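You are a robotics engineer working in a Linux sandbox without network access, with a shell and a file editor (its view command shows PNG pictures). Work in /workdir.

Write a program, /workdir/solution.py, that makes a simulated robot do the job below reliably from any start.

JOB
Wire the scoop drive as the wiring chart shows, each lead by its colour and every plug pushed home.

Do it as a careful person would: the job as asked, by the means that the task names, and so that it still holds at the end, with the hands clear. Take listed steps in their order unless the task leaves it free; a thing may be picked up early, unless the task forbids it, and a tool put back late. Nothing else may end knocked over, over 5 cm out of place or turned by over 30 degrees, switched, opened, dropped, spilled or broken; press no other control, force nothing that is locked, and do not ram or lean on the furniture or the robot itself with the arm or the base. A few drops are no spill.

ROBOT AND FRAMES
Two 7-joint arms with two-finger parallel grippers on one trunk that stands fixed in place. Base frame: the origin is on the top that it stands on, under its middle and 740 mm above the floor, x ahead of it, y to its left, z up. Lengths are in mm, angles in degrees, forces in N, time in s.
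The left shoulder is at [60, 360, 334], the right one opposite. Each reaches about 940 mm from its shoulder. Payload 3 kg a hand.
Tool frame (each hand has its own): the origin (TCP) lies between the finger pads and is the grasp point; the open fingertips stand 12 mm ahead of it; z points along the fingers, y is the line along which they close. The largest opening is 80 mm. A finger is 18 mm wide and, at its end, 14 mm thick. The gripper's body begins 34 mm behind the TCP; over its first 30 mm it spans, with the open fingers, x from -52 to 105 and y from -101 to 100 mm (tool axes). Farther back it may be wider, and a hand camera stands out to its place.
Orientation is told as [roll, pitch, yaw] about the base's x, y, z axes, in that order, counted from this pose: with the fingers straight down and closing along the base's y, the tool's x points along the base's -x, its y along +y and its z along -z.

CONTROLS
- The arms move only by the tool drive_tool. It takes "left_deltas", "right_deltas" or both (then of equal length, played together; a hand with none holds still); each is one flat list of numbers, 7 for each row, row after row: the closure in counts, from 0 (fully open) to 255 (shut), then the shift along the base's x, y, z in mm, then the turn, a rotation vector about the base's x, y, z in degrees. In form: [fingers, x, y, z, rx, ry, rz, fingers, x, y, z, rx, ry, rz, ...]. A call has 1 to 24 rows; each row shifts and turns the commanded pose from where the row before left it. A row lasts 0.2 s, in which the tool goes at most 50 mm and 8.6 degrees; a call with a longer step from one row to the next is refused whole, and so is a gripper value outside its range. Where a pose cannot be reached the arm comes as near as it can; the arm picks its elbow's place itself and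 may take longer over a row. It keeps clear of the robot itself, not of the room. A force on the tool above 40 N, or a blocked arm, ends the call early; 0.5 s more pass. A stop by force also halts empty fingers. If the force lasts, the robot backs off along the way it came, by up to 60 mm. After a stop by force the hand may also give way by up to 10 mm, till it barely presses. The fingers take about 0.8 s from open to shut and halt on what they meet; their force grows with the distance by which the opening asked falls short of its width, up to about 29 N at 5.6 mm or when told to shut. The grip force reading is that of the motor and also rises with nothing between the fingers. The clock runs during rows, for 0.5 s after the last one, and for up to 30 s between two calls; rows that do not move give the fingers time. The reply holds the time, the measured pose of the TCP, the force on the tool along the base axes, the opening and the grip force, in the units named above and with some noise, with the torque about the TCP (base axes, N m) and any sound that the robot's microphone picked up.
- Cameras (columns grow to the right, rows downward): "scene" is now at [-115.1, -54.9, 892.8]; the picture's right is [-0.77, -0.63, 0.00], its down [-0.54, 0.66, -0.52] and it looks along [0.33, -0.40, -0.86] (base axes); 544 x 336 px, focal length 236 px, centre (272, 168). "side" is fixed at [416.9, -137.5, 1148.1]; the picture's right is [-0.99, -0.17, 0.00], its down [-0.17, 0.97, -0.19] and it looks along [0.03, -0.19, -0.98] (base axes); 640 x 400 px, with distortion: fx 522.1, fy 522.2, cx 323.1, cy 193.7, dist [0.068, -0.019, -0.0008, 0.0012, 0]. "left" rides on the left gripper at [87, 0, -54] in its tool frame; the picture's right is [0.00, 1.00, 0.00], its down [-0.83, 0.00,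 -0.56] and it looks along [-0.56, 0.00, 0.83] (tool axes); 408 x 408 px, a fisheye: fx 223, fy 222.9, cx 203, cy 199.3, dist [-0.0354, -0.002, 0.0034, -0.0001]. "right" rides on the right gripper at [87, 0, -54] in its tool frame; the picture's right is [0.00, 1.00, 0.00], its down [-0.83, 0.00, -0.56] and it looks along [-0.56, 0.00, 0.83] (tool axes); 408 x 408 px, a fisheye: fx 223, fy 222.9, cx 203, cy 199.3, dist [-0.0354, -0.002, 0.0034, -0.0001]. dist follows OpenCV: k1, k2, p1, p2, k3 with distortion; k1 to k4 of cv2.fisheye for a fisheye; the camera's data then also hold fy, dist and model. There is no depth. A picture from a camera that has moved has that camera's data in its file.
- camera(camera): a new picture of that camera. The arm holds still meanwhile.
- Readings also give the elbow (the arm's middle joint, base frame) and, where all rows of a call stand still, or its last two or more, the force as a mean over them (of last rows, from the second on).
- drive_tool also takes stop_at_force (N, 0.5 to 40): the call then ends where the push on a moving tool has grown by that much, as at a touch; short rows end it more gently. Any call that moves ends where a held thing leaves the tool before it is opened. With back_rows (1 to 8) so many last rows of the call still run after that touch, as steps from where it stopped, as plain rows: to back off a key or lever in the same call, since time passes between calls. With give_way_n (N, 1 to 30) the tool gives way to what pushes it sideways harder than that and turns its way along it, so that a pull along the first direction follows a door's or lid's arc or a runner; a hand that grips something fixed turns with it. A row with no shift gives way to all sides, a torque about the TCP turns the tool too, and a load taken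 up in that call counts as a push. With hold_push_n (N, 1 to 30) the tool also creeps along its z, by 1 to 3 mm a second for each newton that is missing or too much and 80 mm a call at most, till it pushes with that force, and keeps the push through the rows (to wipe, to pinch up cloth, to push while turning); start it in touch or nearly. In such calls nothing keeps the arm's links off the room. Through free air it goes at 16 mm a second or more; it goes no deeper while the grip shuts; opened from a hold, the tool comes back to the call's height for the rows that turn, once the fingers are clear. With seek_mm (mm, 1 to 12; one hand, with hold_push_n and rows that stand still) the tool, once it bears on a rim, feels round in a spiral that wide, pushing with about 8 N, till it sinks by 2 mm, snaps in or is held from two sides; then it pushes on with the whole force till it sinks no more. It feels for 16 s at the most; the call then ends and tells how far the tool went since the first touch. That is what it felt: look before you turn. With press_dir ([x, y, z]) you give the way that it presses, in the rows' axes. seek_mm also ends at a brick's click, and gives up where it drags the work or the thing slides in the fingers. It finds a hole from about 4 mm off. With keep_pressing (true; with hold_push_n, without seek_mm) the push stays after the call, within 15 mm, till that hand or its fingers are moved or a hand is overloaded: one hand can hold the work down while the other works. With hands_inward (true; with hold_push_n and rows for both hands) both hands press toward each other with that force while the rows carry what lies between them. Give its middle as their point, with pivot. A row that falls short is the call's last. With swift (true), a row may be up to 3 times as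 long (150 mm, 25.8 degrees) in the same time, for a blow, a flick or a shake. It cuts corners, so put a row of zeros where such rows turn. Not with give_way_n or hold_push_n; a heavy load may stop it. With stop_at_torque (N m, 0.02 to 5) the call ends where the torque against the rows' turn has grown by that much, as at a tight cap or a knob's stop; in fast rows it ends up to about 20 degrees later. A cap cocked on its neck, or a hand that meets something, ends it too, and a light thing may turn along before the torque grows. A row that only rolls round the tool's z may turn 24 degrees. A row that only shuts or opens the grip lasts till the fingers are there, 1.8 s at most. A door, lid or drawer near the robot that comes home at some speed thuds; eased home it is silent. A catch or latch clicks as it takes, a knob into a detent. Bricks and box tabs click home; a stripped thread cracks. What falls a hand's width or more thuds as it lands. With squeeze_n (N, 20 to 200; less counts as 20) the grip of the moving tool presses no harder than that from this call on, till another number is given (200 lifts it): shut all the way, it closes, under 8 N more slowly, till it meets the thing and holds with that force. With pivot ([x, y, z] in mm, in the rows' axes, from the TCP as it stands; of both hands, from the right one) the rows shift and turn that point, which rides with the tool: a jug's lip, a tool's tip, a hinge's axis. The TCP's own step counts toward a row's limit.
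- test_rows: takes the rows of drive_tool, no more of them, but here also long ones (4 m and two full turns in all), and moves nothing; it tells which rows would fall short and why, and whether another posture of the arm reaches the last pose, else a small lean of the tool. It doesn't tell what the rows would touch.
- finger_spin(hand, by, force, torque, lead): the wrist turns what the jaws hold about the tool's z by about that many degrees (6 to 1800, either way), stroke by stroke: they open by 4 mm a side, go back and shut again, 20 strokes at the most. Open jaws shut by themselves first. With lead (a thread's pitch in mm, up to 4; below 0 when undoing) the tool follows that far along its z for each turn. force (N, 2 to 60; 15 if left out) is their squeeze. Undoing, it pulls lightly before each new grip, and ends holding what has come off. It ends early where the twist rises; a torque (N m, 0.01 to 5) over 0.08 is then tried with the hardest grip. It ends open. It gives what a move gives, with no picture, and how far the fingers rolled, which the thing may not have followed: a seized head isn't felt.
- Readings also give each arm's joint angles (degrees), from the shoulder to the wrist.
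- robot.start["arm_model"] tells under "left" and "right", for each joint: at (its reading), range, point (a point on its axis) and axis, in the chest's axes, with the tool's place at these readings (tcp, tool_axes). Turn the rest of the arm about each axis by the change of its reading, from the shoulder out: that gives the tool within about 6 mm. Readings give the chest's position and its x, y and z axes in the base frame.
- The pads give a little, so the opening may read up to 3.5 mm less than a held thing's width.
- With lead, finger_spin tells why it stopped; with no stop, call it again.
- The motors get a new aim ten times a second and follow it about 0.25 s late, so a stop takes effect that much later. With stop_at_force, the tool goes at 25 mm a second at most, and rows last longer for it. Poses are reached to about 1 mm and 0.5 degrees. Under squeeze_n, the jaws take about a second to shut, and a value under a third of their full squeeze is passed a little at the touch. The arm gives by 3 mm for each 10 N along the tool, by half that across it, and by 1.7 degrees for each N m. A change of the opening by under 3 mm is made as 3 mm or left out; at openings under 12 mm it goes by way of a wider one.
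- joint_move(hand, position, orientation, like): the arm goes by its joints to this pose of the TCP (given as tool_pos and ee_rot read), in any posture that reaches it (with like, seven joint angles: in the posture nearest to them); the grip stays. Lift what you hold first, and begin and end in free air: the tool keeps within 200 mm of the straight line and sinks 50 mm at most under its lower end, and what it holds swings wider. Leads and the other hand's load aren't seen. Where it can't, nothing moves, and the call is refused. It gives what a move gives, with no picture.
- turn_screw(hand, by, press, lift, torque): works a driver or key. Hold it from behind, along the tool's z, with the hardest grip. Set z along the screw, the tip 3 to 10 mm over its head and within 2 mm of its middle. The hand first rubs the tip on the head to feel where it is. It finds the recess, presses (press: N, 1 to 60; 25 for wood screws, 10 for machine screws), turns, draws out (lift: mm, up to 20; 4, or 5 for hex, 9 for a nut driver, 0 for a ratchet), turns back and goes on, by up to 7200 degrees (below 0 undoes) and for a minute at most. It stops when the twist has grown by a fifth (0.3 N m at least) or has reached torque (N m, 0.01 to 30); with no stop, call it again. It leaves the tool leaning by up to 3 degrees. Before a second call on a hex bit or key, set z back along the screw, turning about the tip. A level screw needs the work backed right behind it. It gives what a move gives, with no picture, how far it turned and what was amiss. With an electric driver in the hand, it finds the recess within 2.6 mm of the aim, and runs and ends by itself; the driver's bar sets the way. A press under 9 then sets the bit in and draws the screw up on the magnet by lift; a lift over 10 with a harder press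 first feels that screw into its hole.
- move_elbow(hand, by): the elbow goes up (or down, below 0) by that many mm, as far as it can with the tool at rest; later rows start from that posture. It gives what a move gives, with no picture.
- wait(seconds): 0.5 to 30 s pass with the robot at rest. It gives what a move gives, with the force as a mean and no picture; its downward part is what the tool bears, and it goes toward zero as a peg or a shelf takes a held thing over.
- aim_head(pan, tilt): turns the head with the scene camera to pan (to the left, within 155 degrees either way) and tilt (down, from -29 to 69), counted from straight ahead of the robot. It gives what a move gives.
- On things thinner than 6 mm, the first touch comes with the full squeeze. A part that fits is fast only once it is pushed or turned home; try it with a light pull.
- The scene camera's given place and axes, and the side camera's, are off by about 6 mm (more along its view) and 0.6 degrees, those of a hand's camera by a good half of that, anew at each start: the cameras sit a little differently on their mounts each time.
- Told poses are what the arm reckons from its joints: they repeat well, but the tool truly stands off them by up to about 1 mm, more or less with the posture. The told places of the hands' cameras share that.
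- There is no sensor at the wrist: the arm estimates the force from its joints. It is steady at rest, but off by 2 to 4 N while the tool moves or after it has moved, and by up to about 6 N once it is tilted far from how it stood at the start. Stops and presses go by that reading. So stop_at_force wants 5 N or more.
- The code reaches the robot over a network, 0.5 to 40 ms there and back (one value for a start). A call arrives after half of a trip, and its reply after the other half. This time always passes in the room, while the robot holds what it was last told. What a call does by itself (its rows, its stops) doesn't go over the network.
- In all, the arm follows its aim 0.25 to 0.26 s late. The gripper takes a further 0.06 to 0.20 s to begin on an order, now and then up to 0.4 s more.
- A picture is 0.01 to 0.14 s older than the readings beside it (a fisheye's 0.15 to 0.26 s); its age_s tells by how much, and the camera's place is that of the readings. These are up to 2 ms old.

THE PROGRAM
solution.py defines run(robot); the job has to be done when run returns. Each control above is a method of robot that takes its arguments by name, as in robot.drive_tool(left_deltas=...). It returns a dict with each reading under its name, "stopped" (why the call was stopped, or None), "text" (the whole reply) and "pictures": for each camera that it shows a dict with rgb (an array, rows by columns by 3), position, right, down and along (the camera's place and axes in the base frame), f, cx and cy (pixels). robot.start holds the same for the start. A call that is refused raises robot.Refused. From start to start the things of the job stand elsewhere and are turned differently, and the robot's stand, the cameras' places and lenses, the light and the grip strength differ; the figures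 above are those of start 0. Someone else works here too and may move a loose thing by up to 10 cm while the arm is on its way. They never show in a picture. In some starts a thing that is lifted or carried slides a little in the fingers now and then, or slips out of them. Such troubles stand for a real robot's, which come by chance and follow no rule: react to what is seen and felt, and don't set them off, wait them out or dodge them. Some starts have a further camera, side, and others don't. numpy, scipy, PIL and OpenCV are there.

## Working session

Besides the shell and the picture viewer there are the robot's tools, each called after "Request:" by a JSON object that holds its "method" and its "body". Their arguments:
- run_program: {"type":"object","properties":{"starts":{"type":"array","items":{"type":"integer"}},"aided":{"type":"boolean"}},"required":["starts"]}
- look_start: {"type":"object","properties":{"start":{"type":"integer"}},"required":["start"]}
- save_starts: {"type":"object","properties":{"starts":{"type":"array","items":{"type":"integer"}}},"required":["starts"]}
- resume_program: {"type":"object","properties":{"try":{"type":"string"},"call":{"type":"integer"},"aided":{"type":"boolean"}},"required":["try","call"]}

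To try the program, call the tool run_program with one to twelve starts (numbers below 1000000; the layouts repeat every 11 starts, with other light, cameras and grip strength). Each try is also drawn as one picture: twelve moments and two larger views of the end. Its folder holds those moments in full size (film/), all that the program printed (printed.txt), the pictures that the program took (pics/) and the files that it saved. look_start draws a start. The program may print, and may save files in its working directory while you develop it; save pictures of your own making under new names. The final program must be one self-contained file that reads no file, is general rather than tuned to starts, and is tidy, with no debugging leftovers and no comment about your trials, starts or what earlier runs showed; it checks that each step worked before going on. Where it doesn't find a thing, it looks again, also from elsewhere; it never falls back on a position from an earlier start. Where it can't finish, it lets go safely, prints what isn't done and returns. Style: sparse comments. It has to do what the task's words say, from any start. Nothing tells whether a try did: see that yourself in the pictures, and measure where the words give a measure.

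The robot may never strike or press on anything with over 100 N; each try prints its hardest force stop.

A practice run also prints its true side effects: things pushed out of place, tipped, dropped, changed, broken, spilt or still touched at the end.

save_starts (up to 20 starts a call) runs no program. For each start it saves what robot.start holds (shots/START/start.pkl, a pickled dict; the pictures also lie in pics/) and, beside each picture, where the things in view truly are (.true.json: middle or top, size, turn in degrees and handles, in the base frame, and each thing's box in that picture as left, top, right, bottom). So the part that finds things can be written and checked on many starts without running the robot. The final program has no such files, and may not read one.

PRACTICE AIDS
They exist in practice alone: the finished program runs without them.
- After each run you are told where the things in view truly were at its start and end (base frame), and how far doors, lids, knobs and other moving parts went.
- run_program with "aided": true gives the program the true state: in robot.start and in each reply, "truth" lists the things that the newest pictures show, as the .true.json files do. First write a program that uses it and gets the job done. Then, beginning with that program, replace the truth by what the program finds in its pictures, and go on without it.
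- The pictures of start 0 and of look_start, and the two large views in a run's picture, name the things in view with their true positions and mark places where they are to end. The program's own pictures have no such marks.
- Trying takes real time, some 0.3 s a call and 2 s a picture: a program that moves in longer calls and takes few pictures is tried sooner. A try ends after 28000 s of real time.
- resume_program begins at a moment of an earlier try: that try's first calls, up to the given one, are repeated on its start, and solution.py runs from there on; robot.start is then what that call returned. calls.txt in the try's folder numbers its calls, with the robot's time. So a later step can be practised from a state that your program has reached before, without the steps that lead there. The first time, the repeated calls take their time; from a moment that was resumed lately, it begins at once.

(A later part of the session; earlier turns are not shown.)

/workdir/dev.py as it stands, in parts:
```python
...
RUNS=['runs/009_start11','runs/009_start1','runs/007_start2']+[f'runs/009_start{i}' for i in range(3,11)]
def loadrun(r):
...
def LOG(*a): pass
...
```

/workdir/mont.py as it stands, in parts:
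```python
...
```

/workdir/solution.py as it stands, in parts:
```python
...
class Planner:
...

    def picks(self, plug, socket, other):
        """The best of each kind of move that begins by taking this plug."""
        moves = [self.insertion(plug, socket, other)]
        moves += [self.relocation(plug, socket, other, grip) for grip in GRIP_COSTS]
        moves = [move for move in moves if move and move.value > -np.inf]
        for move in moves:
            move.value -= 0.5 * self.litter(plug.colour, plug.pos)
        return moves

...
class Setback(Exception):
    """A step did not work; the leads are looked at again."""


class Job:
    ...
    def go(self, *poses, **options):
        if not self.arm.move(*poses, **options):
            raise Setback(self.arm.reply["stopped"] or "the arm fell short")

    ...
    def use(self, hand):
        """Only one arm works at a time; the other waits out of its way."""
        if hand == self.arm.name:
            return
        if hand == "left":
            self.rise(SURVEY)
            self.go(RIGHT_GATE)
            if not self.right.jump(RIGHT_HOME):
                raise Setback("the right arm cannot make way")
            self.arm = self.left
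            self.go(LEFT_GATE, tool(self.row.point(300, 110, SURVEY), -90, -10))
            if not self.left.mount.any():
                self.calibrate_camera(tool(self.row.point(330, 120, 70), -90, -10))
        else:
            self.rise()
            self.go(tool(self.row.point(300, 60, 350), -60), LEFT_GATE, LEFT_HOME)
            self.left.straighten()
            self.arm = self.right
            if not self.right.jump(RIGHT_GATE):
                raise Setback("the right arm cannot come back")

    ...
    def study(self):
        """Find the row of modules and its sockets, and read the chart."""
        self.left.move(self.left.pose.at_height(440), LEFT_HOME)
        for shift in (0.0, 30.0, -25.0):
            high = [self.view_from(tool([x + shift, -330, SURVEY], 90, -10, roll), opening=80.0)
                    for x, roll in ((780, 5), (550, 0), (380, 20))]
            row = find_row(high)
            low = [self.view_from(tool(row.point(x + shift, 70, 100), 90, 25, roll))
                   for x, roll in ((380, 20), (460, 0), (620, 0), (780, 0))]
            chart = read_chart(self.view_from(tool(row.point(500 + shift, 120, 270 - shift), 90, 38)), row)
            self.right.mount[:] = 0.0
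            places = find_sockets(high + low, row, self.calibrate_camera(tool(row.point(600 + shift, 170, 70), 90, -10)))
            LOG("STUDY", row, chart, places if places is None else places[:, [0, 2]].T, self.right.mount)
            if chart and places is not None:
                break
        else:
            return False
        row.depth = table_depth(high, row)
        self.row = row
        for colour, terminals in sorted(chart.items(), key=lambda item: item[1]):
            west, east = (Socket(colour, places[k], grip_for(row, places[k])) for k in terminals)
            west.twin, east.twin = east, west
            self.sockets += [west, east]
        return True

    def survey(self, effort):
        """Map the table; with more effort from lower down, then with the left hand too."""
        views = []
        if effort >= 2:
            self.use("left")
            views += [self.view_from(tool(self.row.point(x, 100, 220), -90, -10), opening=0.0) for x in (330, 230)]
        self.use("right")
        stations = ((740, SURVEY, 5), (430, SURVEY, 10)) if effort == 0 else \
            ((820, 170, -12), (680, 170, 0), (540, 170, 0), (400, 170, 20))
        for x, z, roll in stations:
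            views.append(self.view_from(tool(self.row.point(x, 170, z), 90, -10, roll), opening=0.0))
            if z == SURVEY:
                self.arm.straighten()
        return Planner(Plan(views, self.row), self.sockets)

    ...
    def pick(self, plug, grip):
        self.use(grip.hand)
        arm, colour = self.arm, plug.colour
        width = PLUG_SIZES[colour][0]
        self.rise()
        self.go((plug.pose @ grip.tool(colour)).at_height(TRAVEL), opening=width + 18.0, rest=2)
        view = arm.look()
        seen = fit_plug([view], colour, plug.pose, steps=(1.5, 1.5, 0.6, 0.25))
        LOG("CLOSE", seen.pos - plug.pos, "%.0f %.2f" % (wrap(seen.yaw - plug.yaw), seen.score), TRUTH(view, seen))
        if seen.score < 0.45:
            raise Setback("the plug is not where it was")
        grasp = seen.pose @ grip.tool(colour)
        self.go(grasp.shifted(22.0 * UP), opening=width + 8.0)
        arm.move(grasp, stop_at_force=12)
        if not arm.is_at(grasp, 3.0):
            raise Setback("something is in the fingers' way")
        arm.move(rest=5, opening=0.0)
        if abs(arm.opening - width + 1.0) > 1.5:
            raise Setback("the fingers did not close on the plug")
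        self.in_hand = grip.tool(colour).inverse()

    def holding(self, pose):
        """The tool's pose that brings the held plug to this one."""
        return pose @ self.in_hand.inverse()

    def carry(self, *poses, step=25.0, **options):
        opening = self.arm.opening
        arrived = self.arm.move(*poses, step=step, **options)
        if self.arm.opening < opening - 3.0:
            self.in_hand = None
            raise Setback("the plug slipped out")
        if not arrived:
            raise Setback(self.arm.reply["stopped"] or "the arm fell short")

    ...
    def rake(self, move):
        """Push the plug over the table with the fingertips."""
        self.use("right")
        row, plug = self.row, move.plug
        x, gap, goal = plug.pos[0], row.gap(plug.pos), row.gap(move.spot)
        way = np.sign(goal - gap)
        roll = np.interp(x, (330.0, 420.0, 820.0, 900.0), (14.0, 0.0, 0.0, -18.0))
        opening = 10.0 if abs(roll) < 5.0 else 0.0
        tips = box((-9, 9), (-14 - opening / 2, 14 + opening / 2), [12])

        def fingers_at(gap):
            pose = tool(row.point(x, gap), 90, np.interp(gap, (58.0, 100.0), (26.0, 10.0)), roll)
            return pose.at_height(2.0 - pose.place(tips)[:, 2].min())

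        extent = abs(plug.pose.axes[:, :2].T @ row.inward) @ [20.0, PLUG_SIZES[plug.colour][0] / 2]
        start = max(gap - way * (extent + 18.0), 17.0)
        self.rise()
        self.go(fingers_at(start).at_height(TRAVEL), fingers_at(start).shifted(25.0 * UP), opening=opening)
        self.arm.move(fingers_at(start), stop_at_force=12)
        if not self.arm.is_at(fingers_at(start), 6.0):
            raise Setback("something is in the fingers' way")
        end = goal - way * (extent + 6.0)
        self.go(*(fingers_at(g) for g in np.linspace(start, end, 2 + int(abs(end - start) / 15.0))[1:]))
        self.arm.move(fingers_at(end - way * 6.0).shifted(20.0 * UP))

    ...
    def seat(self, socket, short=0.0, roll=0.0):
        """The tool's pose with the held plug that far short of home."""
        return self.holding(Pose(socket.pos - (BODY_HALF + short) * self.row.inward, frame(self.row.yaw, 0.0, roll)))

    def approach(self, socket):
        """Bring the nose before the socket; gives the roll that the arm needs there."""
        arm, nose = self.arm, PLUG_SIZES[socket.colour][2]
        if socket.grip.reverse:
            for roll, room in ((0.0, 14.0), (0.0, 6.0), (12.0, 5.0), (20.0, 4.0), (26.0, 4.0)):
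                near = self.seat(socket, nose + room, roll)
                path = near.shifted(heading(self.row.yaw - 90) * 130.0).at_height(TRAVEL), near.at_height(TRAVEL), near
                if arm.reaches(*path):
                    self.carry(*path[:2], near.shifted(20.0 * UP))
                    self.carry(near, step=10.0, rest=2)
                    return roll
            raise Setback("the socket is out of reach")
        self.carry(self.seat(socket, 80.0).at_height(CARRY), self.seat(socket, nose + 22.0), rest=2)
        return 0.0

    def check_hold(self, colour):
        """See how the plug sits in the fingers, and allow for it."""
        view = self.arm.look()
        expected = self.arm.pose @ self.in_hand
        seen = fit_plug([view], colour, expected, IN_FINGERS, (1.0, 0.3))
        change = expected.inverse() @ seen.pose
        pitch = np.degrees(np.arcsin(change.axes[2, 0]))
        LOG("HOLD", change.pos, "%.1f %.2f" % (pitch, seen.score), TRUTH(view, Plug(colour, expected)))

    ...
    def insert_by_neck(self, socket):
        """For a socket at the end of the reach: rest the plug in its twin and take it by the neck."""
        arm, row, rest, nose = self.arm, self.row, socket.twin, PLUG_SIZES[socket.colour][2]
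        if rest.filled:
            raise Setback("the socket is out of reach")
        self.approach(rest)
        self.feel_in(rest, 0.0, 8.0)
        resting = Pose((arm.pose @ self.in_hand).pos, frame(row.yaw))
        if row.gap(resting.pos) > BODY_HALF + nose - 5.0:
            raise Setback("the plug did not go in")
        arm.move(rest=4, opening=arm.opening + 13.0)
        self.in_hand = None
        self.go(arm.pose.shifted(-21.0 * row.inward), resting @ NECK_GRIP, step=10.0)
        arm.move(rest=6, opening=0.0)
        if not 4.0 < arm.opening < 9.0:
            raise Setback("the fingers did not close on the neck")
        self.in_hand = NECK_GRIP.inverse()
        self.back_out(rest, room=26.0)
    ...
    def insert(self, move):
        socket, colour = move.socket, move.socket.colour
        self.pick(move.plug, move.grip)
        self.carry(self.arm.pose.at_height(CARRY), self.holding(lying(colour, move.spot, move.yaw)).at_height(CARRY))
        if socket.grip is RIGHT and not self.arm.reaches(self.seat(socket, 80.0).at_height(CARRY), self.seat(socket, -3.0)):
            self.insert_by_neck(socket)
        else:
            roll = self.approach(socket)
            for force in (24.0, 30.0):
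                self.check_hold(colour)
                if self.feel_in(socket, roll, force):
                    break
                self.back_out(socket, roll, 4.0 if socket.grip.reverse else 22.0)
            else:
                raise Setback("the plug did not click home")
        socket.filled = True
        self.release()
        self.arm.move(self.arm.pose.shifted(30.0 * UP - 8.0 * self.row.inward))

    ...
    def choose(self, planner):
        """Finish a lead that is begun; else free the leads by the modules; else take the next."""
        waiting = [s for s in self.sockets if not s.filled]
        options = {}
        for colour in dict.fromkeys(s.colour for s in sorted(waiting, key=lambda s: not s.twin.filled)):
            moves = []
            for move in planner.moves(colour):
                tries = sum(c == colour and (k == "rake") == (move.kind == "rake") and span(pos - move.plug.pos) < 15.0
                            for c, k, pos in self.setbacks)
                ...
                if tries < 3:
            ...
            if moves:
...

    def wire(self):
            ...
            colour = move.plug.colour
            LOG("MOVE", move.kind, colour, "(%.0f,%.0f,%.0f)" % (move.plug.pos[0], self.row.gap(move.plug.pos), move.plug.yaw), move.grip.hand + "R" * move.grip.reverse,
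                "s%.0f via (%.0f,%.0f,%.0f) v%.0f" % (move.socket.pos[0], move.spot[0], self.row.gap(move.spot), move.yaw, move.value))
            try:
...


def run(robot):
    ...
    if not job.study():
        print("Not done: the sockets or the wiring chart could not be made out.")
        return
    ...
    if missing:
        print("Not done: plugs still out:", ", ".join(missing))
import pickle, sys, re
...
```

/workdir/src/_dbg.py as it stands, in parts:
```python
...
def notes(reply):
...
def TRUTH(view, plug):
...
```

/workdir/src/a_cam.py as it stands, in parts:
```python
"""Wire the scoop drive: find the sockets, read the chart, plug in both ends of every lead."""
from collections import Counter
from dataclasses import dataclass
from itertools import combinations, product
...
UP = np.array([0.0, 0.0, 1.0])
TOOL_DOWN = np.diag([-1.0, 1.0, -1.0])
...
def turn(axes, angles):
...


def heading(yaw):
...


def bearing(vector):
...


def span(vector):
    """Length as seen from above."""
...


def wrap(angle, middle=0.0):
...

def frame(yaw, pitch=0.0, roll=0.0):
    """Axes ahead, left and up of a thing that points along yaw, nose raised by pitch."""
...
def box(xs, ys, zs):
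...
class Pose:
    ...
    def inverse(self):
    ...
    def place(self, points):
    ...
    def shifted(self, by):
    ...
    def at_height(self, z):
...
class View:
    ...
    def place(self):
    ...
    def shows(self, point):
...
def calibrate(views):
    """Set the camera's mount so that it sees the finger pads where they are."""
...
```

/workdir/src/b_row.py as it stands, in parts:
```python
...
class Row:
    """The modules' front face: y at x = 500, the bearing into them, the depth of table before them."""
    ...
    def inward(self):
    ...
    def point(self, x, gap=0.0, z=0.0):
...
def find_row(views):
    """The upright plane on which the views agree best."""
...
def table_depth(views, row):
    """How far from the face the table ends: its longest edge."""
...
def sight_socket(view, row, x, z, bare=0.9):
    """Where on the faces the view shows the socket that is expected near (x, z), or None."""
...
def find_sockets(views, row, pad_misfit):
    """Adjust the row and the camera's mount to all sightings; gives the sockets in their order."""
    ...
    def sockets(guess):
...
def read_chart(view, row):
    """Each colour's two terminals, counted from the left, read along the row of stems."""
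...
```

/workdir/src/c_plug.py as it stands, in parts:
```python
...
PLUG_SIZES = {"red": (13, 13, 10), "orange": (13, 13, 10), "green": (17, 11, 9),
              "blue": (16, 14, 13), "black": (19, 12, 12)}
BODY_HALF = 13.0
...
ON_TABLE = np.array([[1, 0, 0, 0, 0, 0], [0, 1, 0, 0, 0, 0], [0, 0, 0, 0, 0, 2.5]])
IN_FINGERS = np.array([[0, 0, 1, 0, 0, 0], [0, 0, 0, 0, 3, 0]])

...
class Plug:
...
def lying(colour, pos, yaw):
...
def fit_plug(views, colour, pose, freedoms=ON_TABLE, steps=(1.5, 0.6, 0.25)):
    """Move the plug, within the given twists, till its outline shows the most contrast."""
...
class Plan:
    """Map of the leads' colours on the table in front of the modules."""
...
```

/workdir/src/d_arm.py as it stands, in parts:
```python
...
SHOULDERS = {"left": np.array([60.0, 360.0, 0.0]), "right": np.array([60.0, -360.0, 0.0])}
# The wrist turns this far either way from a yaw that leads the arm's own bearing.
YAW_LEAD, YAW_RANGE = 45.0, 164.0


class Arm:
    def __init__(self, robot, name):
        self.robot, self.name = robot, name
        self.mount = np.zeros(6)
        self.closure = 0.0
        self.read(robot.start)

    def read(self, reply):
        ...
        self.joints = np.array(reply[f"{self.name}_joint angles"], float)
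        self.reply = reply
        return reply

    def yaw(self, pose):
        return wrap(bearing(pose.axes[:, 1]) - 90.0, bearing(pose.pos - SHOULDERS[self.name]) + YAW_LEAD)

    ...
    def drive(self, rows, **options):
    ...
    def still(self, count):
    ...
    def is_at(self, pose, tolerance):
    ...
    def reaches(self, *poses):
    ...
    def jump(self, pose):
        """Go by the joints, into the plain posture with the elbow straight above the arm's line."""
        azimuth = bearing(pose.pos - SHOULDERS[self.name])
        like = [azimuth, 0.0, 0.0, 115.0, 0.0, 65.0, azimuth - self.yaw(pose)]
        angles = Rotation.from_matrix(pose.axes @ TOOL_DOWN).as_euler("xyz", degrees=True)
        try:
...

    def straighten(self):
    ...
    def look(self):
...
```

```bash
cd /workdir && mkdir -p old && cp -r src old/src018 && python - <<'E'
import re
p='src/d_arm.py';s=open(p).read()
s=s.replace('''# The wrist turns this far either way from a yaw that leads the arm's own bearing.
YAW_LEAD, YAW_RANGE = 45.0, 164.0
''','''# The wrist turns this far either way from a yaw that leads the arm's own bearing.
YAW_LEAD, YAW_RANGE = {"left": -45.0, "right": 45.0}, 164.0
''')
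s=s.replace('''        self.closure = 0.0
        self.read(robot.start)''','''        self.closure = 0.0
        self.heard = set()
        self.read(robot.start)''')
s=s.replace('''        self.reply = reply
        return reply
''','''        self.reply = reply
        self.heard.update(sounds(reply))
        return reply
''')
s=s.replace('''class Arm:
''','''def sounds(reply):
    return re.findall(r"\\w+", " ".join(re.findall(r"heard:(.*)", reply.get("text", ""))))


class Arm:
''')
s=s.replace("SHOULDERS[self.name]) + YAW_LEAD)","SHOULDERS[self.name]) + YAW_LEAD[self.name])")
s=s.replace('''        like = [azimuth, 0.0, 0.0, 115.0, 0.0, 65.0, azimuth - self.yaw(pose)]
''','''        side = np.sign(YAW_LEAD[self.name])
        like = [side * azimuth, 0.0, 0.0, 115.0, 0.0, 65.0, side * (azimuth - self.yaw(pose))]
''')
open(p,'w').write(s)
p='src/a_cam.py';s=open(p).read()
s=s.replace("from collections import Counter\n","import re\nfrom collections import Counter\n")
open(p,'w').write(s)
p='src/c_plug.py';s=open(p).read()
s=s.replace("IN_FINGERS = np.array([[0, 0, 1, 0, 0, 0], [0, 0, 0, 0, 3, 0]])","IN_SOCKET = np.array([[1, 0, 0, 0, 0, 0], [0, 0.3, 0, 0, 0, 0]])")
open(p,'w').write(s)
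E
cat > src/e_plan.py <<'E'


# ---------------------------------------------------------------- choosing moves

# From the middle of one plug to that of the other, and the slack that bows a lead before it pushes.
LEADS = {"red": (314.0, 15.0), "orange": (314.0, 15.0), "black": (366.0, 60.0),
         "green": (373.0, 60.0), "blue": (457.0, 100.0)}
# A lead that is plugged in at one end swings about a point before the socket, less what its bend takes.
BEND_GAP, BEND_LENGTH, LIFT_LENGTH = 120.0, 87.0, 15.0
# Outline of the gripper's body: ahead of the fingers (away from the camera) and to their left.
HAND_OUTLINE = np.vstack([box((-28, 28), (-101, 101), [0]), box((-105, 52), (-45, 45), [0])])
WRIST_LENGTH, WRIST_NEAREST, WRIST_FARTHEST = 210.0, 285.0, 785.0
OVER_CABLES, OVER_TABLE = 4.5, 2.0


@dataclass(frozen=True)
class Grip:
    """A plug held by its sides, the wrist leaning to its tail, the camera over tail or nose."""
    hand: str
    lean: float
    reverse: bool = False

    def tool(self, colour, clearance=OVER_CABLES):
        """The tool's pose in the plug's frame, the fingertips that far above its underside."""
        sin, cos = np.sin(np.radians(self.lean)), np.cos(np.radians(self.lean))
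        height = clearance + 12.0 * cos + 9.0 * abs(sin) - PLUG_SIZES[colour][1] / 2
        return Pose(np.array([-1.0 - 12.0 * sin, 0.0, height]),
                    frame(0.0, self.lean) @ turn("z", 180.0 * self.reverse) @ TOOL_DOWN)


RIGHT, RIGHT_REVERSE, LEFT = Grip("right", 12.0), Grip("right", -16.0, True), Grip("left", 8.0, True)
GRIP_COSTS = {RIGHT: 0.0, RIGHT_REVERSE: 2.0, LEFT: 25.0}


@dataclass(eq=False)
class Socket:
    colour: str
    pos: np.ndarray
    bend: np.ndarray
    twin: "Socket" = None
    filled: bool = False

    @property
    def grip(self):
        """The right arm's own base keeps it from the nearest sockets."""
        return LEFT if span(self.bend - SHOULDERS["right"]) < 240.0 else RIGHT

    @property
    def is_far(self):
        return span((self.pos + 2.0 * self.bend) / 3.0 - SHOULDERS["right"]) > WRIST_FARTHEST + 20.0

    def unwound(self, yaw):
        """The plug's bearing, counted so that turning it to 90 leaves no loop in the lead."""
        return wrap(yaw, -20.0 if self.pos[0] > self.twin.pos[0] else 200.0)


def trail(plug, path):
    """Where a plug ends up while its lead's other end goes along a path of (place, length used up).

    Also gives how far the lead was pushed or left slack, which makes the outcome unsure."""
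    length, bow = LEADS[plug.colour]
    pos, yaw, pushed = plug.pos, plug.yaw, 0.0
    first_slack = max(length - path[0][1] - span(pos - path[0][0]), 0.0)
    for (start, used), (end, used_then) in zip(path, path[1:]):
        for share in np.linspace(0.1, 1.0, 10):
            away = pos - (start + share * (end - start))
            slack = length - used - share * (used_then - used) - span(away)
            pull, push = (-slack).clip(0), (slack - max(bow, first_slack)).clip(0)
            pos = pos + (push - pull)[..., None] * heading(bearing(away))
            yaw = yaw + wrap(bearing(away) - yaw) * (1 - np.exp(-pull / 40.0))
            pushed = pushed + push
    return pos, yaw, pushed + 0.5 * (slack - push - 30.0).clip(0)


@dataclass
class Move:
    value: float
    kind: str
    plug: Plug
    socket: Socket
    spot: np.ndarray
    yaw: float = 0.0
    grip: Grip = RIGHT
    other: Plug = None


class Planner:
    """Weighs what can be done with a lead by how easily its plugs can be taken afterwards."""

    def __init__(self, plan, sockets):
        self.plan, self.row, self.sockets = plan, plan.row, sockets
        xs, gaps = np.meshgrid(np.arange(300.0, 880.0, 12.0), np.arange(120.0, self.row.depth - 55.0, 12.0))
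        self.spots = self.row.point(xs.ravel(), gaps.ravel())

    def margins(self, grip, pos, yaw):
        """How clear the hand is of the modules there, and how far within its reach (mm)."""
        ahead, left, sin = heading(yaw), heading(yaw + 90.0), np.sin(np.radians(grip.lean))
        corners = np.array([pos + ((-x if grip.reverse else x) - 34.0 * sin) * ahead + y * left
                            for x, y, _ in HAND_OUTLINE])
        stretch = span(pos - WRIST_LENGTH * sin * ahead - SHOULDERS[grip.hand])
        twist = abs(yaw - self.middle_yaw(grip, pos))
        reach = np.min([stretch - WRIST_NEAREST, WRIST_FARTHEST - stretch, 2.0 * (YAW_RANGE - 6.0 - twist),
                        span(corners - SHOULDERS["right"]).min(0) - 120.0], 0)
        return self.row.gap(corners).min(0) - 5.0, reach

    def fits(self, grip, pos, yaw):
        return np.min(self.margins(grip, pos, yaw), 0) > 0

    def middle_yaw(self, grip, pos):
        """The plug's bearing at which the wrist is in the middle of its range."""
        return bearing(pos - SHOULDERS[grip.hand]) + YAW_LEAD[grip.hand] + 180.0 * grip.reverse

    def litter(self, colour, pos):
        return 100.0 * self.plan.read(self.plan.litter[colour], pos)

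    def safety(self, pos):
        """Falls below zero towards the table's edge."""
        room = self.row.depth - self.row.gap(pos)
        return 0.2 * (room - 100.0).clip(None, 0) + (room - 40.0).clip(None, 0)

    def prospect(self, socket, pos, yaw):
        """How well a plug for this socket would lie there; 30 at best."""
        clear, reach = self.margins(socket.grip, pos, socket.unwound(yaw))
        return np.minimum(clear.clip(-15.0, 30.0), reach) + self.safety(pos) - self.litter(socket.colour, pos)

    def tethered_yaw(self, socket, pos):
        """The bearing that a plug takes there while its lead's other end is in this socket."""
        outward = self.row.yaw - 180.0
        return outward + 1.5 * wrap(bearing(pos - socket.pos + 30.0 * self.row.inward) - outward)

    def tethered_spots(self, socket):
        """The worth of each spot, and the bearing there, for a plug whose lead is in the twin socket."""
        yaws = self.tethered_yaw(socket.twin, self.spots)
        strain = span(self.spots - socket.twin.bend) - LEADS[socket.colour][0] + BEND_LENGTH
        value = self.prospect(socket, self.spots, yaws) - (-strain - 25.0).clip(0)
        return np.where(strain < 8.0, value, -np.inf), yaws

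    def loose(self, colour):
        """The lead's plugs that lie in view, each with the socket on its own side."""
        free = [s for s in self.sockets if s.colour == colour and not s.filled]
        plugs = sorted(self.plan.plugs(colour, len(free)), key=lambda p: p.pos[0])
        if len(plugs) == 1 and len(free) == 2 and abs(plugs[0].yaw) < 90.0:
            free = free[1:]
        return list(zip(plugs, free))

    def insertion(self, plug, socket, other):
        """Plug this end in, by way of the spot that tows the other end to the best place."""
        yaw = socket.unwound(plug.yaw)
        if not self.fits(socket.grip, plug.pos, yaw):
            return None
        crossed = 3.0 * np.clip(self.litter(plug.colour, plug.pos) - 3.0, 0.0, 10.0)
        if socket.twin.filled:
            return Move(30.0 - crossed, "insert", plug, socket, plug.pos, yaw, socket.grip)
        spots = np.vstack([plug.pos, self.spots])
        yaws = np.clip(socket.unwound(bearing(spots - other.pos)), min(yaw, 90.0), max(yaw, 90.0))
        stops = [socket.twin, socket] if socket.is_far else [socket]
        pos, _, unsure = trail(other, [(plug.pos, LIFT_LENGTH), (spots, LIFT_LENGTH),
                                       *((stop.bend, BEND_LENGTH) for stop in stops)])
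        turned = self.tethered_yaw(socket, pos)
        value = self.prospect(socket.twin, pos, turned) - 0.4 * unsure - crossed - 200.0 * socket.twin.is_far
        value -= 0.02 * (span(spots - plug.pos) + span(spots - stops[0].bend) - span(plug.pos - stops[0].bend))
        value[1:][self.margins(socket.grip, spots, yaws)[1][1:] < 0] = -np.inf
        best = np.argmax(value)
        return Move(value[best], "insert", plug, socket, spots[best], yaws[best], socket.grip,
                    Plug(plug.colour, lying(plug.colour, pos[best], turned[best])))

    def relocation(self, plug, socket, other, grip):
        """Lay this plug where it, or the one that it tows, is easier to take."""
        spots, yaw = self.spots, wrap(plug.yaw, self.middle_yaw(grip, plug.pos))
        if not self.fits(grip, plug.pos, yaw):
            return None
        if socket.twin.filled:
            value, yaws = self.tethered_spots(socket)
        else:
            pos, turned, unsure = trail(other, [(plug.pos, 0.0), (spots, 0.0)])
            yaws = bearing(spots - pos)
            towed = self.prospect(socket.twin, pos, turned) + self.safety(spots) - self.litter(plug.colour, spots)
            value = np.maximum(towed - 200.0 * socket.is_far,
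                               self.prospect(socket, spots, yaws) + self.safety(pos) - 25.0) - 0.5 * unsure
        yaws = wrap(yaws, yaw)
        value[~self.fits(grip, spots, yaws) | (span(spots - plug.pos) < 25.0)] = -np.inf
        value -= 0.02 * span(spots - plug.pos)
        best = np.argmax(value)
        return Move(value[best] - 20.0 - GRIP_COSTS[grip], "relocate", plug, socket, spots[best], yaws[best], grip)

    def resting_place(self, move):
        """Spot and bearing for a plug that would not go in, such that its lead stays on the table."""
        socket = move.socket
        if socket.twin.filled:
            value, yaws = self.tethered_spots(socket)
        else:
            pos, _, unsure = trail(move.other, [(socket.bend, BEND_LENGTH), (self.spots, 0.0)])
            yaws = bearing(self.spots - pos)
            value = self.prospect(socket, self.spots, yaws) + 2.0 * self.safety(pos) - 0.2 * unsure
        yaws = socket.unwound(yaws)
        best = np.argmax(np.where(self.fits(move.grip, self.spots, yaws), value, -np.inf))
        return self.spots[best], yaws[best]

    def picks(self, plug, socket, other):
        """The best of each kind of move that begins by taking this plug."""
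        moves = [self.insertion(plug, socket, other)]
        moves += [self.relocation(plug, socket, other, grip) for grip in GRIP_COSTS]
        moves = [move for move in moves if move and move.value > -np.inf]
        for move in moves:
            move.value -= 0.5 * self.litter(plug.colour, plug.pos)
        return moves

    def would_unplug(self, x, gap, goal):
        """Whether fingers that go outward there would catch a lead that is plugged in."""
        lane = self.row.point(x + np.arange(-18.0, 19.0, 6.0)[:, None], np.arange(gap - 35.0, goal - 10.0, 2.0))
        return goal > gap and any(self.plan.read(self.plan.tint[s.colour], lane).max(1).mean() > 0.3
                                  for s in self.sockets if s.filled and s.twin.filled)

    def rakings(self, plug, socket, other):
        """Push the plug square to the row, out of the modules' shade or the other leads' way."""
        gap, x = self.row.gap(plug.pos), plug.pos[0]
        beside = min((abs(s.pos[0] - x) for s in self.sockets if s.filled), default=np.inf)
        if not 270.0 < x < 930.0 or not 22.0 < gap < self.row.depth or (gap < 70.0 and beside < 45.0):
            return []
        moves = []
        for goal in np.arange(130.0, self.row.depth - 70.0, 15.0):
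            spot = self.row.point(x, goal)
            then = self.picks(Plug(plug.colour, lying(plug.colour, spot, plug.yaw)), socket, other)
            if then and abs(goal - gap) > 20.0:
                cost = 15.0 + 0.15 * abs(goal - gap) + 80.0 * self.would_unplug(x, gap, goal)
                moves.append(Move(max(move.value for move in then) - cost, "rake", plug, socket, spot))
        return sorted(moves, key=lambda move: -move.value)[:1]

    def moves(self, colour):
        ends = self.loose(colour)
        moves = []
        for plug, socket in ends:
            unseen = lying(colour, plug.pose.place([-LEADS[colour][0], 0.0, 0.0]), plug.yaw + 180.0)
            other = next((p for p, _ in ends if p is not plug), Plug(colour, unseen))
            moves += self.picks(plug, socket, other) + self.rakings(plug, socket, other)
        return moves
E
cat > src/f_job.py <<'E'


# ---------------------------------------------------------------- the job

SURVEY, TRAVEL, CARRY = 240.0, 110.0, 75.0
LEFT_HOME, LEFT_GATE = tool([450, 150, 480], 0), tool([300, -60, 420], -60)
RIGHT_WAY_OUT = tool([450, -450, 330], 0), tool([210, -730, 380], -68), tool([-170, -688, 400], -125)
# The round neck behind the body can be held with the hand rolled, which lengthens the reach.
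NECK_AXES = frame(0.0, 10.0, -18.0) @ TOOL_DOWN
NECK_GRIP = Pose(np.array([-24.0, 0.0, 0.0]) - 6.0 * NECK_AXES[:, 2], NECK_AXES)
MOST_MOVES = 45


class Setback(Exception):
    """A step did not work; the leads are looked at again."""


class Job:
    def __init__(self, robot):
        self.left, self.right = Arm(robot, "left"), Arm(robot, "right")
        self.arm = self.right
        self.row, self.planner, self.sockets = None, None, []
        self.in_hand, self.way_back = None, None
        self.detours, self.setbacks = Counter(), []

    # ---- arms

    def go(self, *poses, **options):
        if not self.arm.move(*poses, **options):
            raise Setback(self.arm.reply["stopped"] or "the arm fell short")

    def rise(self, z=TRAVEL):
        if self.arm.pose.pos[2] < z - 2.0:
            self.arm.move(self.arm.pose.at_height(z))

    def lower(self, pose, tolerance):
        """Go down gently. The force reading jumps when the elbow swings, so a stop is tried again."""
        for _ in range(3):
            height = self.arm.pose.pos[2]
            self.arm.move(pose, stop_at_force=12)
            if self.arm.is_at(pose, tolerance):
                return
            if height - self.arm.pose.pos[2] < 2.0:
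                break
        raise Setback("something is in the fingers' way")

    def view_from(self, pose, **options):
        self.rise()
        self.arm.move(pose, rest=2, **options)
        return self.arm.look()

    def calibrate_camera(self, pose):
        self.rise()
        self.arm.move(pose)
        views = []
        for opening in (80.0, 23.0):
            self.arm.move(rest=6, opening=opening)
            views.append(self.arm.look())
        return calibrate(views)

    def use(self, hand):
        """Only one arm works at a time; the other waits out of its way."""
        if hand == self.arm.name:
            return
        if hand == "left":
            self.rise(SURVEY)
            self.right.move(RIGHT_WAY_OUT[0])
            for pose in RIGHT_WAY_OUT[1:]:
                self.right.jump(pose) or self.right.move(pose)
            self.arm = self.left
            self.left.move(LEFT_GATE, tool(self.row.point(300, 110, SURVEY), -90, -10))
            if not self.left.mount.any():
                self.calibrate_camera(tool(self.row.point(330, 120, 70), -90, -10))
        else:
            self.rise()
            self.left.move(tool(self.row.point(300, 60, 350), -60), LEFT_GATE, LEFT_HOME)
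            self.left.straighten()
            self.arm = self.right
            for pose in RIGHT_WAY_OUT[1::-1]:
                self.right.jump(pose) or self.right.move(pose)

    # ---- looking

    def study(self):
        """Find the row of modules and its sockets, and read the chart."""
        self.left.move(self.left.pose.at_height(440), LEFT_HOME)
        for shift in (0.0, 30.0, -25.0):
            high = [self.view_from(tool([x + shift, -330, SURVEY], 90, -10, roll), opening=80.0)
                    for x, roll in ((780, 5), (550, 0), (380, 20))]
            row = find_row(high)
            low = [self.view_from(tool(row.point(x + shift, 70, 100), 90, 25, roll))
                   for x, roll in ((380, 20), (460, 0), (620, 0), (780, 0))]
            chart = read_chart(self.view_from(tool(row.point(500 + shift, 120, 270 - shift), 90, 38)), row)
            self.right.mount[:] = 0.0
            places = find_sockets(high + low, row, self.calibrate_camera(tool(row.point(600 + shift, 170, 70), 90, -10)))
            LOG("STUDY", row, chart, places if places is None else places[:, [0, 2]].T, self.right.mount)
            if chart and places is not None:
                break
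        else:
            return False
        row.depth = table_depth(high, row)
        self.row = row
        for colour, terminals in sorted(chart.items(), key=lambda item: item[1]):
            west, east = (Socket(colour, places[k], places[k] - BEND_GAP * row.inward) for k in terminals)
            west.twin, east.twin = east, west
            self.sockets += [west, east]
        return True

    def survey(self, effort):
        """Map the table; with more effort from lower down, then with the left hand too."""
        views = []
        if effort >= 2:
            self.use("left")
            views += [self.view_from(tool(self.row.point(x, 100, 220), -90, -10), opening=0.0) for x in (330, 230)]
        self.use("right")
        stations = ((740, SURVEY, 5), (430, SURVEY, 10)) if effort == 0 else \
            ((820, 170, -12), (680, 170, 0), (540, 170, 0), (400, 170, 20))
        for x, z, roll in stations:
            views.append(self.view_from(tool(self.row.point(x, 170, z), 90, -10, roll), opening=0.0))
            if z == SURVEY:
                self.arm.straighten()
        self.planner = Planner(Plan(views, self.row), self.sockets)

    def popped(self):
        return "pop" in self.left.heard | self.right.heard

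    def inspect(self):
        """Look at every socket; gives those whose plug is in but may not be home, and how far it stands out."""
        row, popped = self.row, self.popped()
        self.left.heard.clear()
        self.right.heard.clear()
        self.use("right")
        views = [self.view_from(tool(row.point(x, 60, TRAVEL), 90, 5, roll), opening=80.0)
                 for x, roll in ((380, 20), (460, 0), (620, 0), (780, 0))]
        shorts, suspects = {}, []
        for socket in self.sockets:
            near = sorted(views, key=lambda v: (not v.shows(socket.pos), span(v.place - socket.pos)))[:2]
            home = Pose(socket.pos - BODY_HALF * row.inward, frame(row.yaw))
            plug = fit_plug(near, socket.colour, home, IN_SOCKET, (1.5, 1.0, 0.4))
            empty = any(sight_socket(view, row, *socket.pos[::2]) is not None for view in near)
            LOG("  seen", socket.colour, "%.1f %.2f" % (row.gap(plug.pos) - BODY_HALF, plug.score), empty)
            if plug.score > (0.2 if socket.filled else 0.3):
                shorts[socket] = row.gap(plug.pos) - BODY_HALF
            elif socket.filled and (empty or popped):
                socket.filled = False
                suspects.append(socket.twin)
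        usual = np.median([0.0, *shorts.values()])
        suspects += [s for s, short in shorts.items() if not s.filled or short - usual > 4.5]
        if popped and shorts and not suspects:
            suspects = sorted(shorts, key=shorts.get)[-2:]
        LOG("INSPECT", popped, [(s.colour[:3], int(s.filled), round(shorts.get(s, -99) - usual)) for s in self.sockets])
        return {s: max(shorts[s] - usual, 0.0) for s in suspects if s in shorts}

    # ---- handling

    def pick(self, plug, grip):
        self.use(grip.hand)
        arm, colour = self.arm, plug.colour
        width = PLUG_SIZES[colour][0]
        bare = grip is not LEFT and self.planner.litter(colour, plug.pos) < 1.5
        hold = grip.tool(colour, OVER_TABLE if bare else OVER_CABLES)
        self.rise()
        self.go((plug.pose @ hold).at_height(TRAVEL), opening=width + 18.0, rest=2)
        view = arm.look()
        seen = fit_plug([view], colour, plug.pose, steps=(1.5, 1.5, 0.6, 0.25))
        LOG("CLOSE", seen.pos - plug.pos, "%.0f %.2f lit %.1f" % (wrap(seen.yaw - plug.yaw), seen.score, self.planner.litter(colour, plug.pos)), TRUTH(view, seen))
        if seen.score < 0.35:
            raise Setback("the plug is not where it was")
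        grasp = seen.pose @ hold
        self.go(grasp.shifted(22.0 * UP), opening=width + 8.0)
        self.lower(grasp, 3.0)
        self.close_on(width - 1.0, 1.5)
        self.in_hand, self.way_back = hold.inverse(), (colour, seen.pos, seen.yaw)

    def close_on(self, width, tolerance):
        self.arm.move(rest=5, opening=0.0)
        if abs(self.arm.opening - width) > tolerance:
            raise Setback("the fingers did not close on the plug")

    def holding(self, pose):
        """The tool's pose that brings the held plug to this one."""
        return pose @ self.in_hand.inverse()

    def carry(self, *poses, step=25.0, **options):
        opening = self.arm.opening
        arrived = self.arm.move(*poses, step=step, **options)
        if self.arm.opening < max(opening - 3.0, 2.0):
            self.in_hand = None
            raise Setback("the plug slipped out")
        if not arrived:
            raise Setback(self.arm.reply["stopped"] or "the arm fell short")

    def release(self):
        self.arm.move(rest=3, opening=min(self.arm.opening + 9.0, 80.0))
        self.in_hand = None

    def lay_down(self, colour, spot, yaw):
        rest = self.holding(lying(colour, spot, yaw))
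        self.carry(self.arm.pose.at_height(max(CARRY, self.arm.pose.pos[2])), rest.at_height(CARRY),
                   rest.shifted(16.0 * UP))
        self.arm.move(rest.shifted(1.5 * UP), stop_at_force=10)
        self.release()
        self.rise()

    def relocate(self, move):
        self.pick(move.plug, move.grip)
        self.lay_down(move.plug.colour, move.spot, move.yaw)

    def rake(self, move):
        """Push the plug over the table with the fingertips."""
        self.use("right")
        row, plug = self.row, move.plug
        x, gap, goal = plug.pos[0], row.gap(plug.pos), row.gap(move.spot)
        way = np.sign(goal - gap)
        roll = np.interp(x, (330.0, 420.0, 820.0, 900.0), (14.0, 0.0, 0.0, -18.0))
        opening = 10.0 if abs(roll) < 5.0 else 0.0
        tips = box((-9, 9), (-14 - opening / 2, 14 + opening / 2), [12])

        def fingers_at(gap):
            pose = tool(row.point(x, gap), 90, np.interp(gap, (58.0, 100.0), (26.0, 10.0)), roll)
            return pose.at_height(2.0 - pose.place(tips)[:, 2].min())

        extent = abs(plug.pose.axes[:, :2].T @ row.inward) @ [20.0, PLUG_SIZES[plug.colour][0] / 2]
        start = max(gap - way * (extent + 18.0), 17.0)
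        self.rise()
        self.go(fingers_at(start).at_height(TRAVEL), fingers_at(start).shifted(25.0 * UP), opening=opening)
        self.lower(fingers_at(start), 6.0)
        end = goal - way * (extent + 6.0)
        self.go(*(fingers_at(g) for g in np.linspace(start, end, 2 + int(abs(end - start) / 15.0))[1:]))
        self.arm.move(fingers_at(end - way * 6.0).shifted(20.0 * UP))

    # ---- plugging in

    def seat(self, socket, short=0.0, roll=0.0):
        """The tool's pose with the held plug that far short of home."""
        return self.holding(Pose(socket.pos - (BODY_HALF + short) * self.row.inward, frame(self.row.yaw, 0.0, roll)))

    def short_of(self, socket):
        """How far the held plug is from home."""
        return self.row.gap((self.arm.pose @ self.in_hand).pos) - BODY_HALF

    def way_along(self, socket, choices):
        """The first of the (short, roll) choices that the arm can reach along the faces and then down."""
        aside = np.clip(450.0 - socket.pos[0], -130.0, 130.0) * heading(self.row.yaw - 90)
        for short, roll in choices:
            near = self.seat(socket, short, roll)
            path = near.shifted(aside).at_height(TRAVEL), near.at_height(TRAVEL), near.shifted(20.0 * UP), near
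            if self.arm.reaches(*path):
                return path, roll
        raise Setback("the socket is out of reach")

    def approach(self, socket):
        """Bring the nose before the socket; gives the roll that the arm needs there."""
        nose = PLUG_SIZES[socket.colour][2]
        path, roll = (self.seat(socket, 80.0).at_height(CARRY), self.seat(socket, nose + 16.0)), 0.0
        if socket.grip is LEFT and not self.arm.reaches(*path):
            path, roll = self.way_along(socket, [(nose + room, roll) for room, roll in
                                                 ((14, 0), (6, 0), (5, 12), (4, 20), (4, 26))])
        self.carry(*path[:-1])
        self.carry(path[-1], step=12.0, rest=1)
        return roll

    def push(self, force, rows=None, **options):
        """Push the held plug straight at the socket; tells whether it snapped in."""
        reply = self.arm.drive(rows or self.arm.still(10), hold_push_n=force,
                               press_dir=self.row.inward.tolist(), **options)
        LOG("PUSH", force, options.get("seek_mm"), "%.1f" % self.short_of(None), notes(reply)[:110])
        return "snap" in sounds(reply)

    def rock(self, socket):
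        """Rock a plug that sticks in the socket's mouth up and down and from side to side, pushing."""
        across = heading(self.row.yaw - 90) * (0.6 if socket.grip is LEFT else 1.0)
        rows = [[self.arm.closure, 0, 0, 0, *(angle * axis)] for axis in (across, 0.7 * UP)
                for angle in (2, 2, 2, -2, -2, -2, -2, -2, 2, 2)]
        return self.push(30.0, rows + self.arm.still(3), pivot=(socket.pos - self.arm.pose.pos).tolist())

    def back_out(self, socket, room=4.0):
        way = self.short_of(socket) - PLUG_SIZES[socket.colour][2] - room
        self.carry(self.arm.pose.shifted(way * self.row.inward), step=6.0, rest=1)

    def feel_in(self, socket, roll):
        nose = PLUG_SIZES[socket.colour][2]
        for search in (4, 8):
            self.carry(self.seat(socket, nose + 3.0, roll), step=12.0)
            if self.push(26.0, seek_mm=search) or (self.short_of(socket) < nose - 1.5 and self.rock(socket)):
                return
            self.back_out(socket)
        raise Setback("the plug did not click home")

    def peck_in(self, socket, aim):
        """Try straight thrusts round the aim: a plug that is held by its neck turns if it is dragged."""
        nose = PLUG_SIZES[socket.colour][2]
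        for across, up in ((0, 0), (1.5, 0), (-1.5, 0), (0, 1.8), (0, -1.8), (2, 1.8), (-2, 1.8), (2, -1.8), (-2, -1.8)):
            offset = aim - socket.pos + across * heading(self.row.yaw - 90) + up * UP
            self.carry(self.seat(socket, nose + 4.0).shifted(offset), step=8.0, rest=1)
            self.arm.move(self.seat(socket, nose - 6.0).shifted(offset), step=2.0, stop_at_force=7)
            LOG("PECK", self.arm.pose.pos - self.seat(socket).pos)
            if self.short_of(socket) < nose - 1.0 and self.push(24.0):
                return
            self.back_out(socket)
        raise Setback("the plug did not click home")

    def take_by_neck(self, socket):
        """For a socket at the end of the reach: rest the plug in its twin, grip anew and bring it over."""
        arm, row, rest, nose = self.arm, self.row, socket.twin, PLUG_SIZES[socket.colour][2]
        if rest.filled:
            raise Setback("the socket is out of reach")
        self.approach(rest)
        self.carry(self.seat(rest, nose + 3.0), step=12.0)
        self.push(8.0, seek_mm=4)
        resting = Pose((arm.pose @ self.in_hand).pos, frame(row.yaw))
        if self.short_of(rest) > nose - 5.0:
            raise Setback("the plug did not go in")
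        arm.move(rest=4, opening=arm.opening + 13.0)
        self.in_hand = None
        self.go(arm.pose.shifted(-21.0 * row.inward), resting @ NECK_GRIP, step=10.0)
        self.close_on(6.5, 2.5)
        self.in_hand = NECK_GRIP.inverse()
        self.back_out(rest, room=26.0)
        aim = socket.pos + resting.pos + row.gap(resting.pos) * row.inward - rest.pos
        first = sight_socket(arm.look(), row, *rest.pos[::2], bare=0.0)
        self.carry(self.seat(rest, 70.0).at_height(CARRY), self.seat(socket, 70.0).at_height(CARRY),
                   self.seat(socket, nose + 26.0), rest=2)
        second = sight_socket(arm.look(), row, *socket.pos[::2], bare=0.0)
        if first is not None and second is not None:
            aim += (second - socket.pos) - (first - rest.pos)
        LOG("NECK", resting.pos, first, second, aim)
        return aim

    def leave_seated(self, socket):
        socket.filled = True
        self.release()
        self.arm.move(self.arm.pose.shifted(30.0 * UP - 8.0 * self.row.inward))

    def insert(self, move):
        socket, colour = move.socket, move.socket.colour
        self.pick(move.plug, move.grip)
        self.carry(self.arm.pose.at_height(CARRY), self.holding(lying(colour, move.spot, move.yaw)).at_height(CARRY))
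        self.way_back = (colour, *self.planner.resting_place(move))
        if socket.grip is RIGHT and not self.arm.reaches(self.seat(socket, 80.0).at_height(CARRY), self.seat(socket, -3.0)):
            self.peck_in(socket, self.take_by_neck(socket))
        else:
            self.feel_in(socket, self.approach(socket))
        self.leave_seated(socket)

    def reseat(self, socket, short):
        """Take hold of a plug that stands in its socket and push it home, drawing it first if need be."""
        colour, width = socket.colour, PLUG_SIZES[socket.colour][0]
        hold = NECK_GRIP if socket.is_far else socket.grip.tool(colour)
        self.use(socket.grip.hand)
        self.rise()
        self.in_hand = hold.inverse()
        try:
            path, roll = self.way_along(socket, [(short, roll) for roll in (0, 12, 20, 26)])
        finally:
            self.in_hand = None
        self.go(*path[:-1], opening=width + 9.0)
        self.lower(path[-1], 3.0)
        self.close_on(*((6.5, 2.5) if socket.is_far else (width, 4.0)))
        self.in_hand = hold.inverse()
        self.way_back = (colour, *self.planner.resting_place(Move(0.0, "insert", None, socket, None, grip=socket.grip,
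                                                                  other=self.planner.stretched(socket))))
        if not self.push(28.0) and not (socket.filled and socket.is_far):
            socket.filled = False
            self.back_out(socket)
            self.peck_in(socket, socket.pos) if socket.is_far else self.feel_in(socket, roll)
        self.leave_seated(socket)

    # ---- the whole

    def let_go(self):
        """After a setback: lay down what is still held and get clear."""
        try:
            if self.in_hand is not None:
                if self.row.gap(self.arm.pose.pos) < 35.0 and self.arm.pose.pos[2] < CARRY - 5.0:
                    self.arm.move(self.arm.pose.shifted(-15.0 * self.row.inward), step=6.0)
                self.rise()
                self.lay_down(*self.way_back)
        except Setback as why:
            LOG("SETBACK in let_go", why)
        if self.arm.pose.pos[2] < TRAVEL - 2.0 or self.in_hand is not None:
            self.release()
        self.rise()

    def choose(self):
        """Finish a lead that is begun; else free the leads by the modules; else take the next."""
        waiting = [s for s in self.sockets if not s.filled]
        options = []
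        for colour in dict.fromkeys(s.colour for s in sorted(waiting, key=lambda s: not s.twin.filled)):
            moves = []
            for move in self.planner.moves(colour):
                tries = sum(c == colour and (k == "rake") == (move.kind == "rake") and span(pos - move.plug.pos) < 15.0
                            for c, k, pos in self.setbacks)
                move.value -= 30.0 * tries + 10.0 * self.detours[colour] * (move.kind != "insert")
                if tries < 3:
                    moves.append(move)
            LOG("  ", colour, [(m.kind[:3], m.plug.pos[0].round().item(), round(m.value)) for m in moves])
            if moves:
                options.append(moves)
        options.sort(key=lambda moves: (self.detours[moves[0].socket.colour] // 5, not moves[0].socket.twin.filled,
                                        any(move.kind != "rake" for move in moves)))
        return max(options[0], key=lambda move: move.value) if options else None

    def attempt(self, action, *arguments):
        try:
            action(*arguments)
        except Setback as why:
            LOG("SETBACK", why, self.arm.pose.pos, self.arm.opening, self.arm.joints.round())
            self.let_go()
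            return False
        return True

    def wire(self):
        effort = 0
        for _ in range(MOST_MOVES):
            if effort or self.popped() or all(s.filled for s in self.sockets):
                for socket, short in self.inspect().items():
                    LOG("RESEAT", socket.colour, socket.pos[0].round(), short)
                    self.attempt(self.reseat, socket, short)
                    self.arm.heard.clear()
                if all(s.filled for s in self.sockets):
                    return
            self.survey(effort)
            move = self.choose()
            if move is None:
                effort += 1
                if effort > 2:
                    return
                continue
            effort, colour = 0, move.plug.colour
            LOG("MOVE", move.kind, colour, "(%.0f,%.0f,%.0f)" % (move.plug.pos[0], self.row.gap(move.plug.pos), move.plug.yaw), move.grip.hand + "R" * move.grip.reverse, "s%.0f via (%.0f,%.0f,%.0f) v%.0f" % (move.socket.pos[0], move.spot[0], self.row.gap(move.spot), move.yaw, move.value), move.other and "-> (%.0f,%.0f,%.0f)" % (move.other.pos[0], self.row.gap(move.other.pos), move.other.yaw))
            done = self.attempt(getattr(self, move.kind), move)
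            self.detours[colour] = 0 if done and move.kind == "insert" else self.detours[colour] + 1
            if not done:
                self.setbacks.append((colour, move.kind, move.plug.pos))


def run(robot):
    job = Job(robot)
    if not job.study():
        print("Not done: the sockets or the wiring chart could not be made out.")
        return
    job.wire()
    job.use("right")
    job.rise(SURVEY)
    missing = [s.colour for s in job.sockets if not s.filled]
    LOG("END", missing, notes(job.arm.reply))
    if missing:
        print("Not done: plugs still out:", ", ".join(missing))
E
python - <<'E'
p='/workdir/src/e_plan.py';s=open(p).read()
old=s[s.index("    def resting_place(self, move):"):s.index("    def picks(self")]
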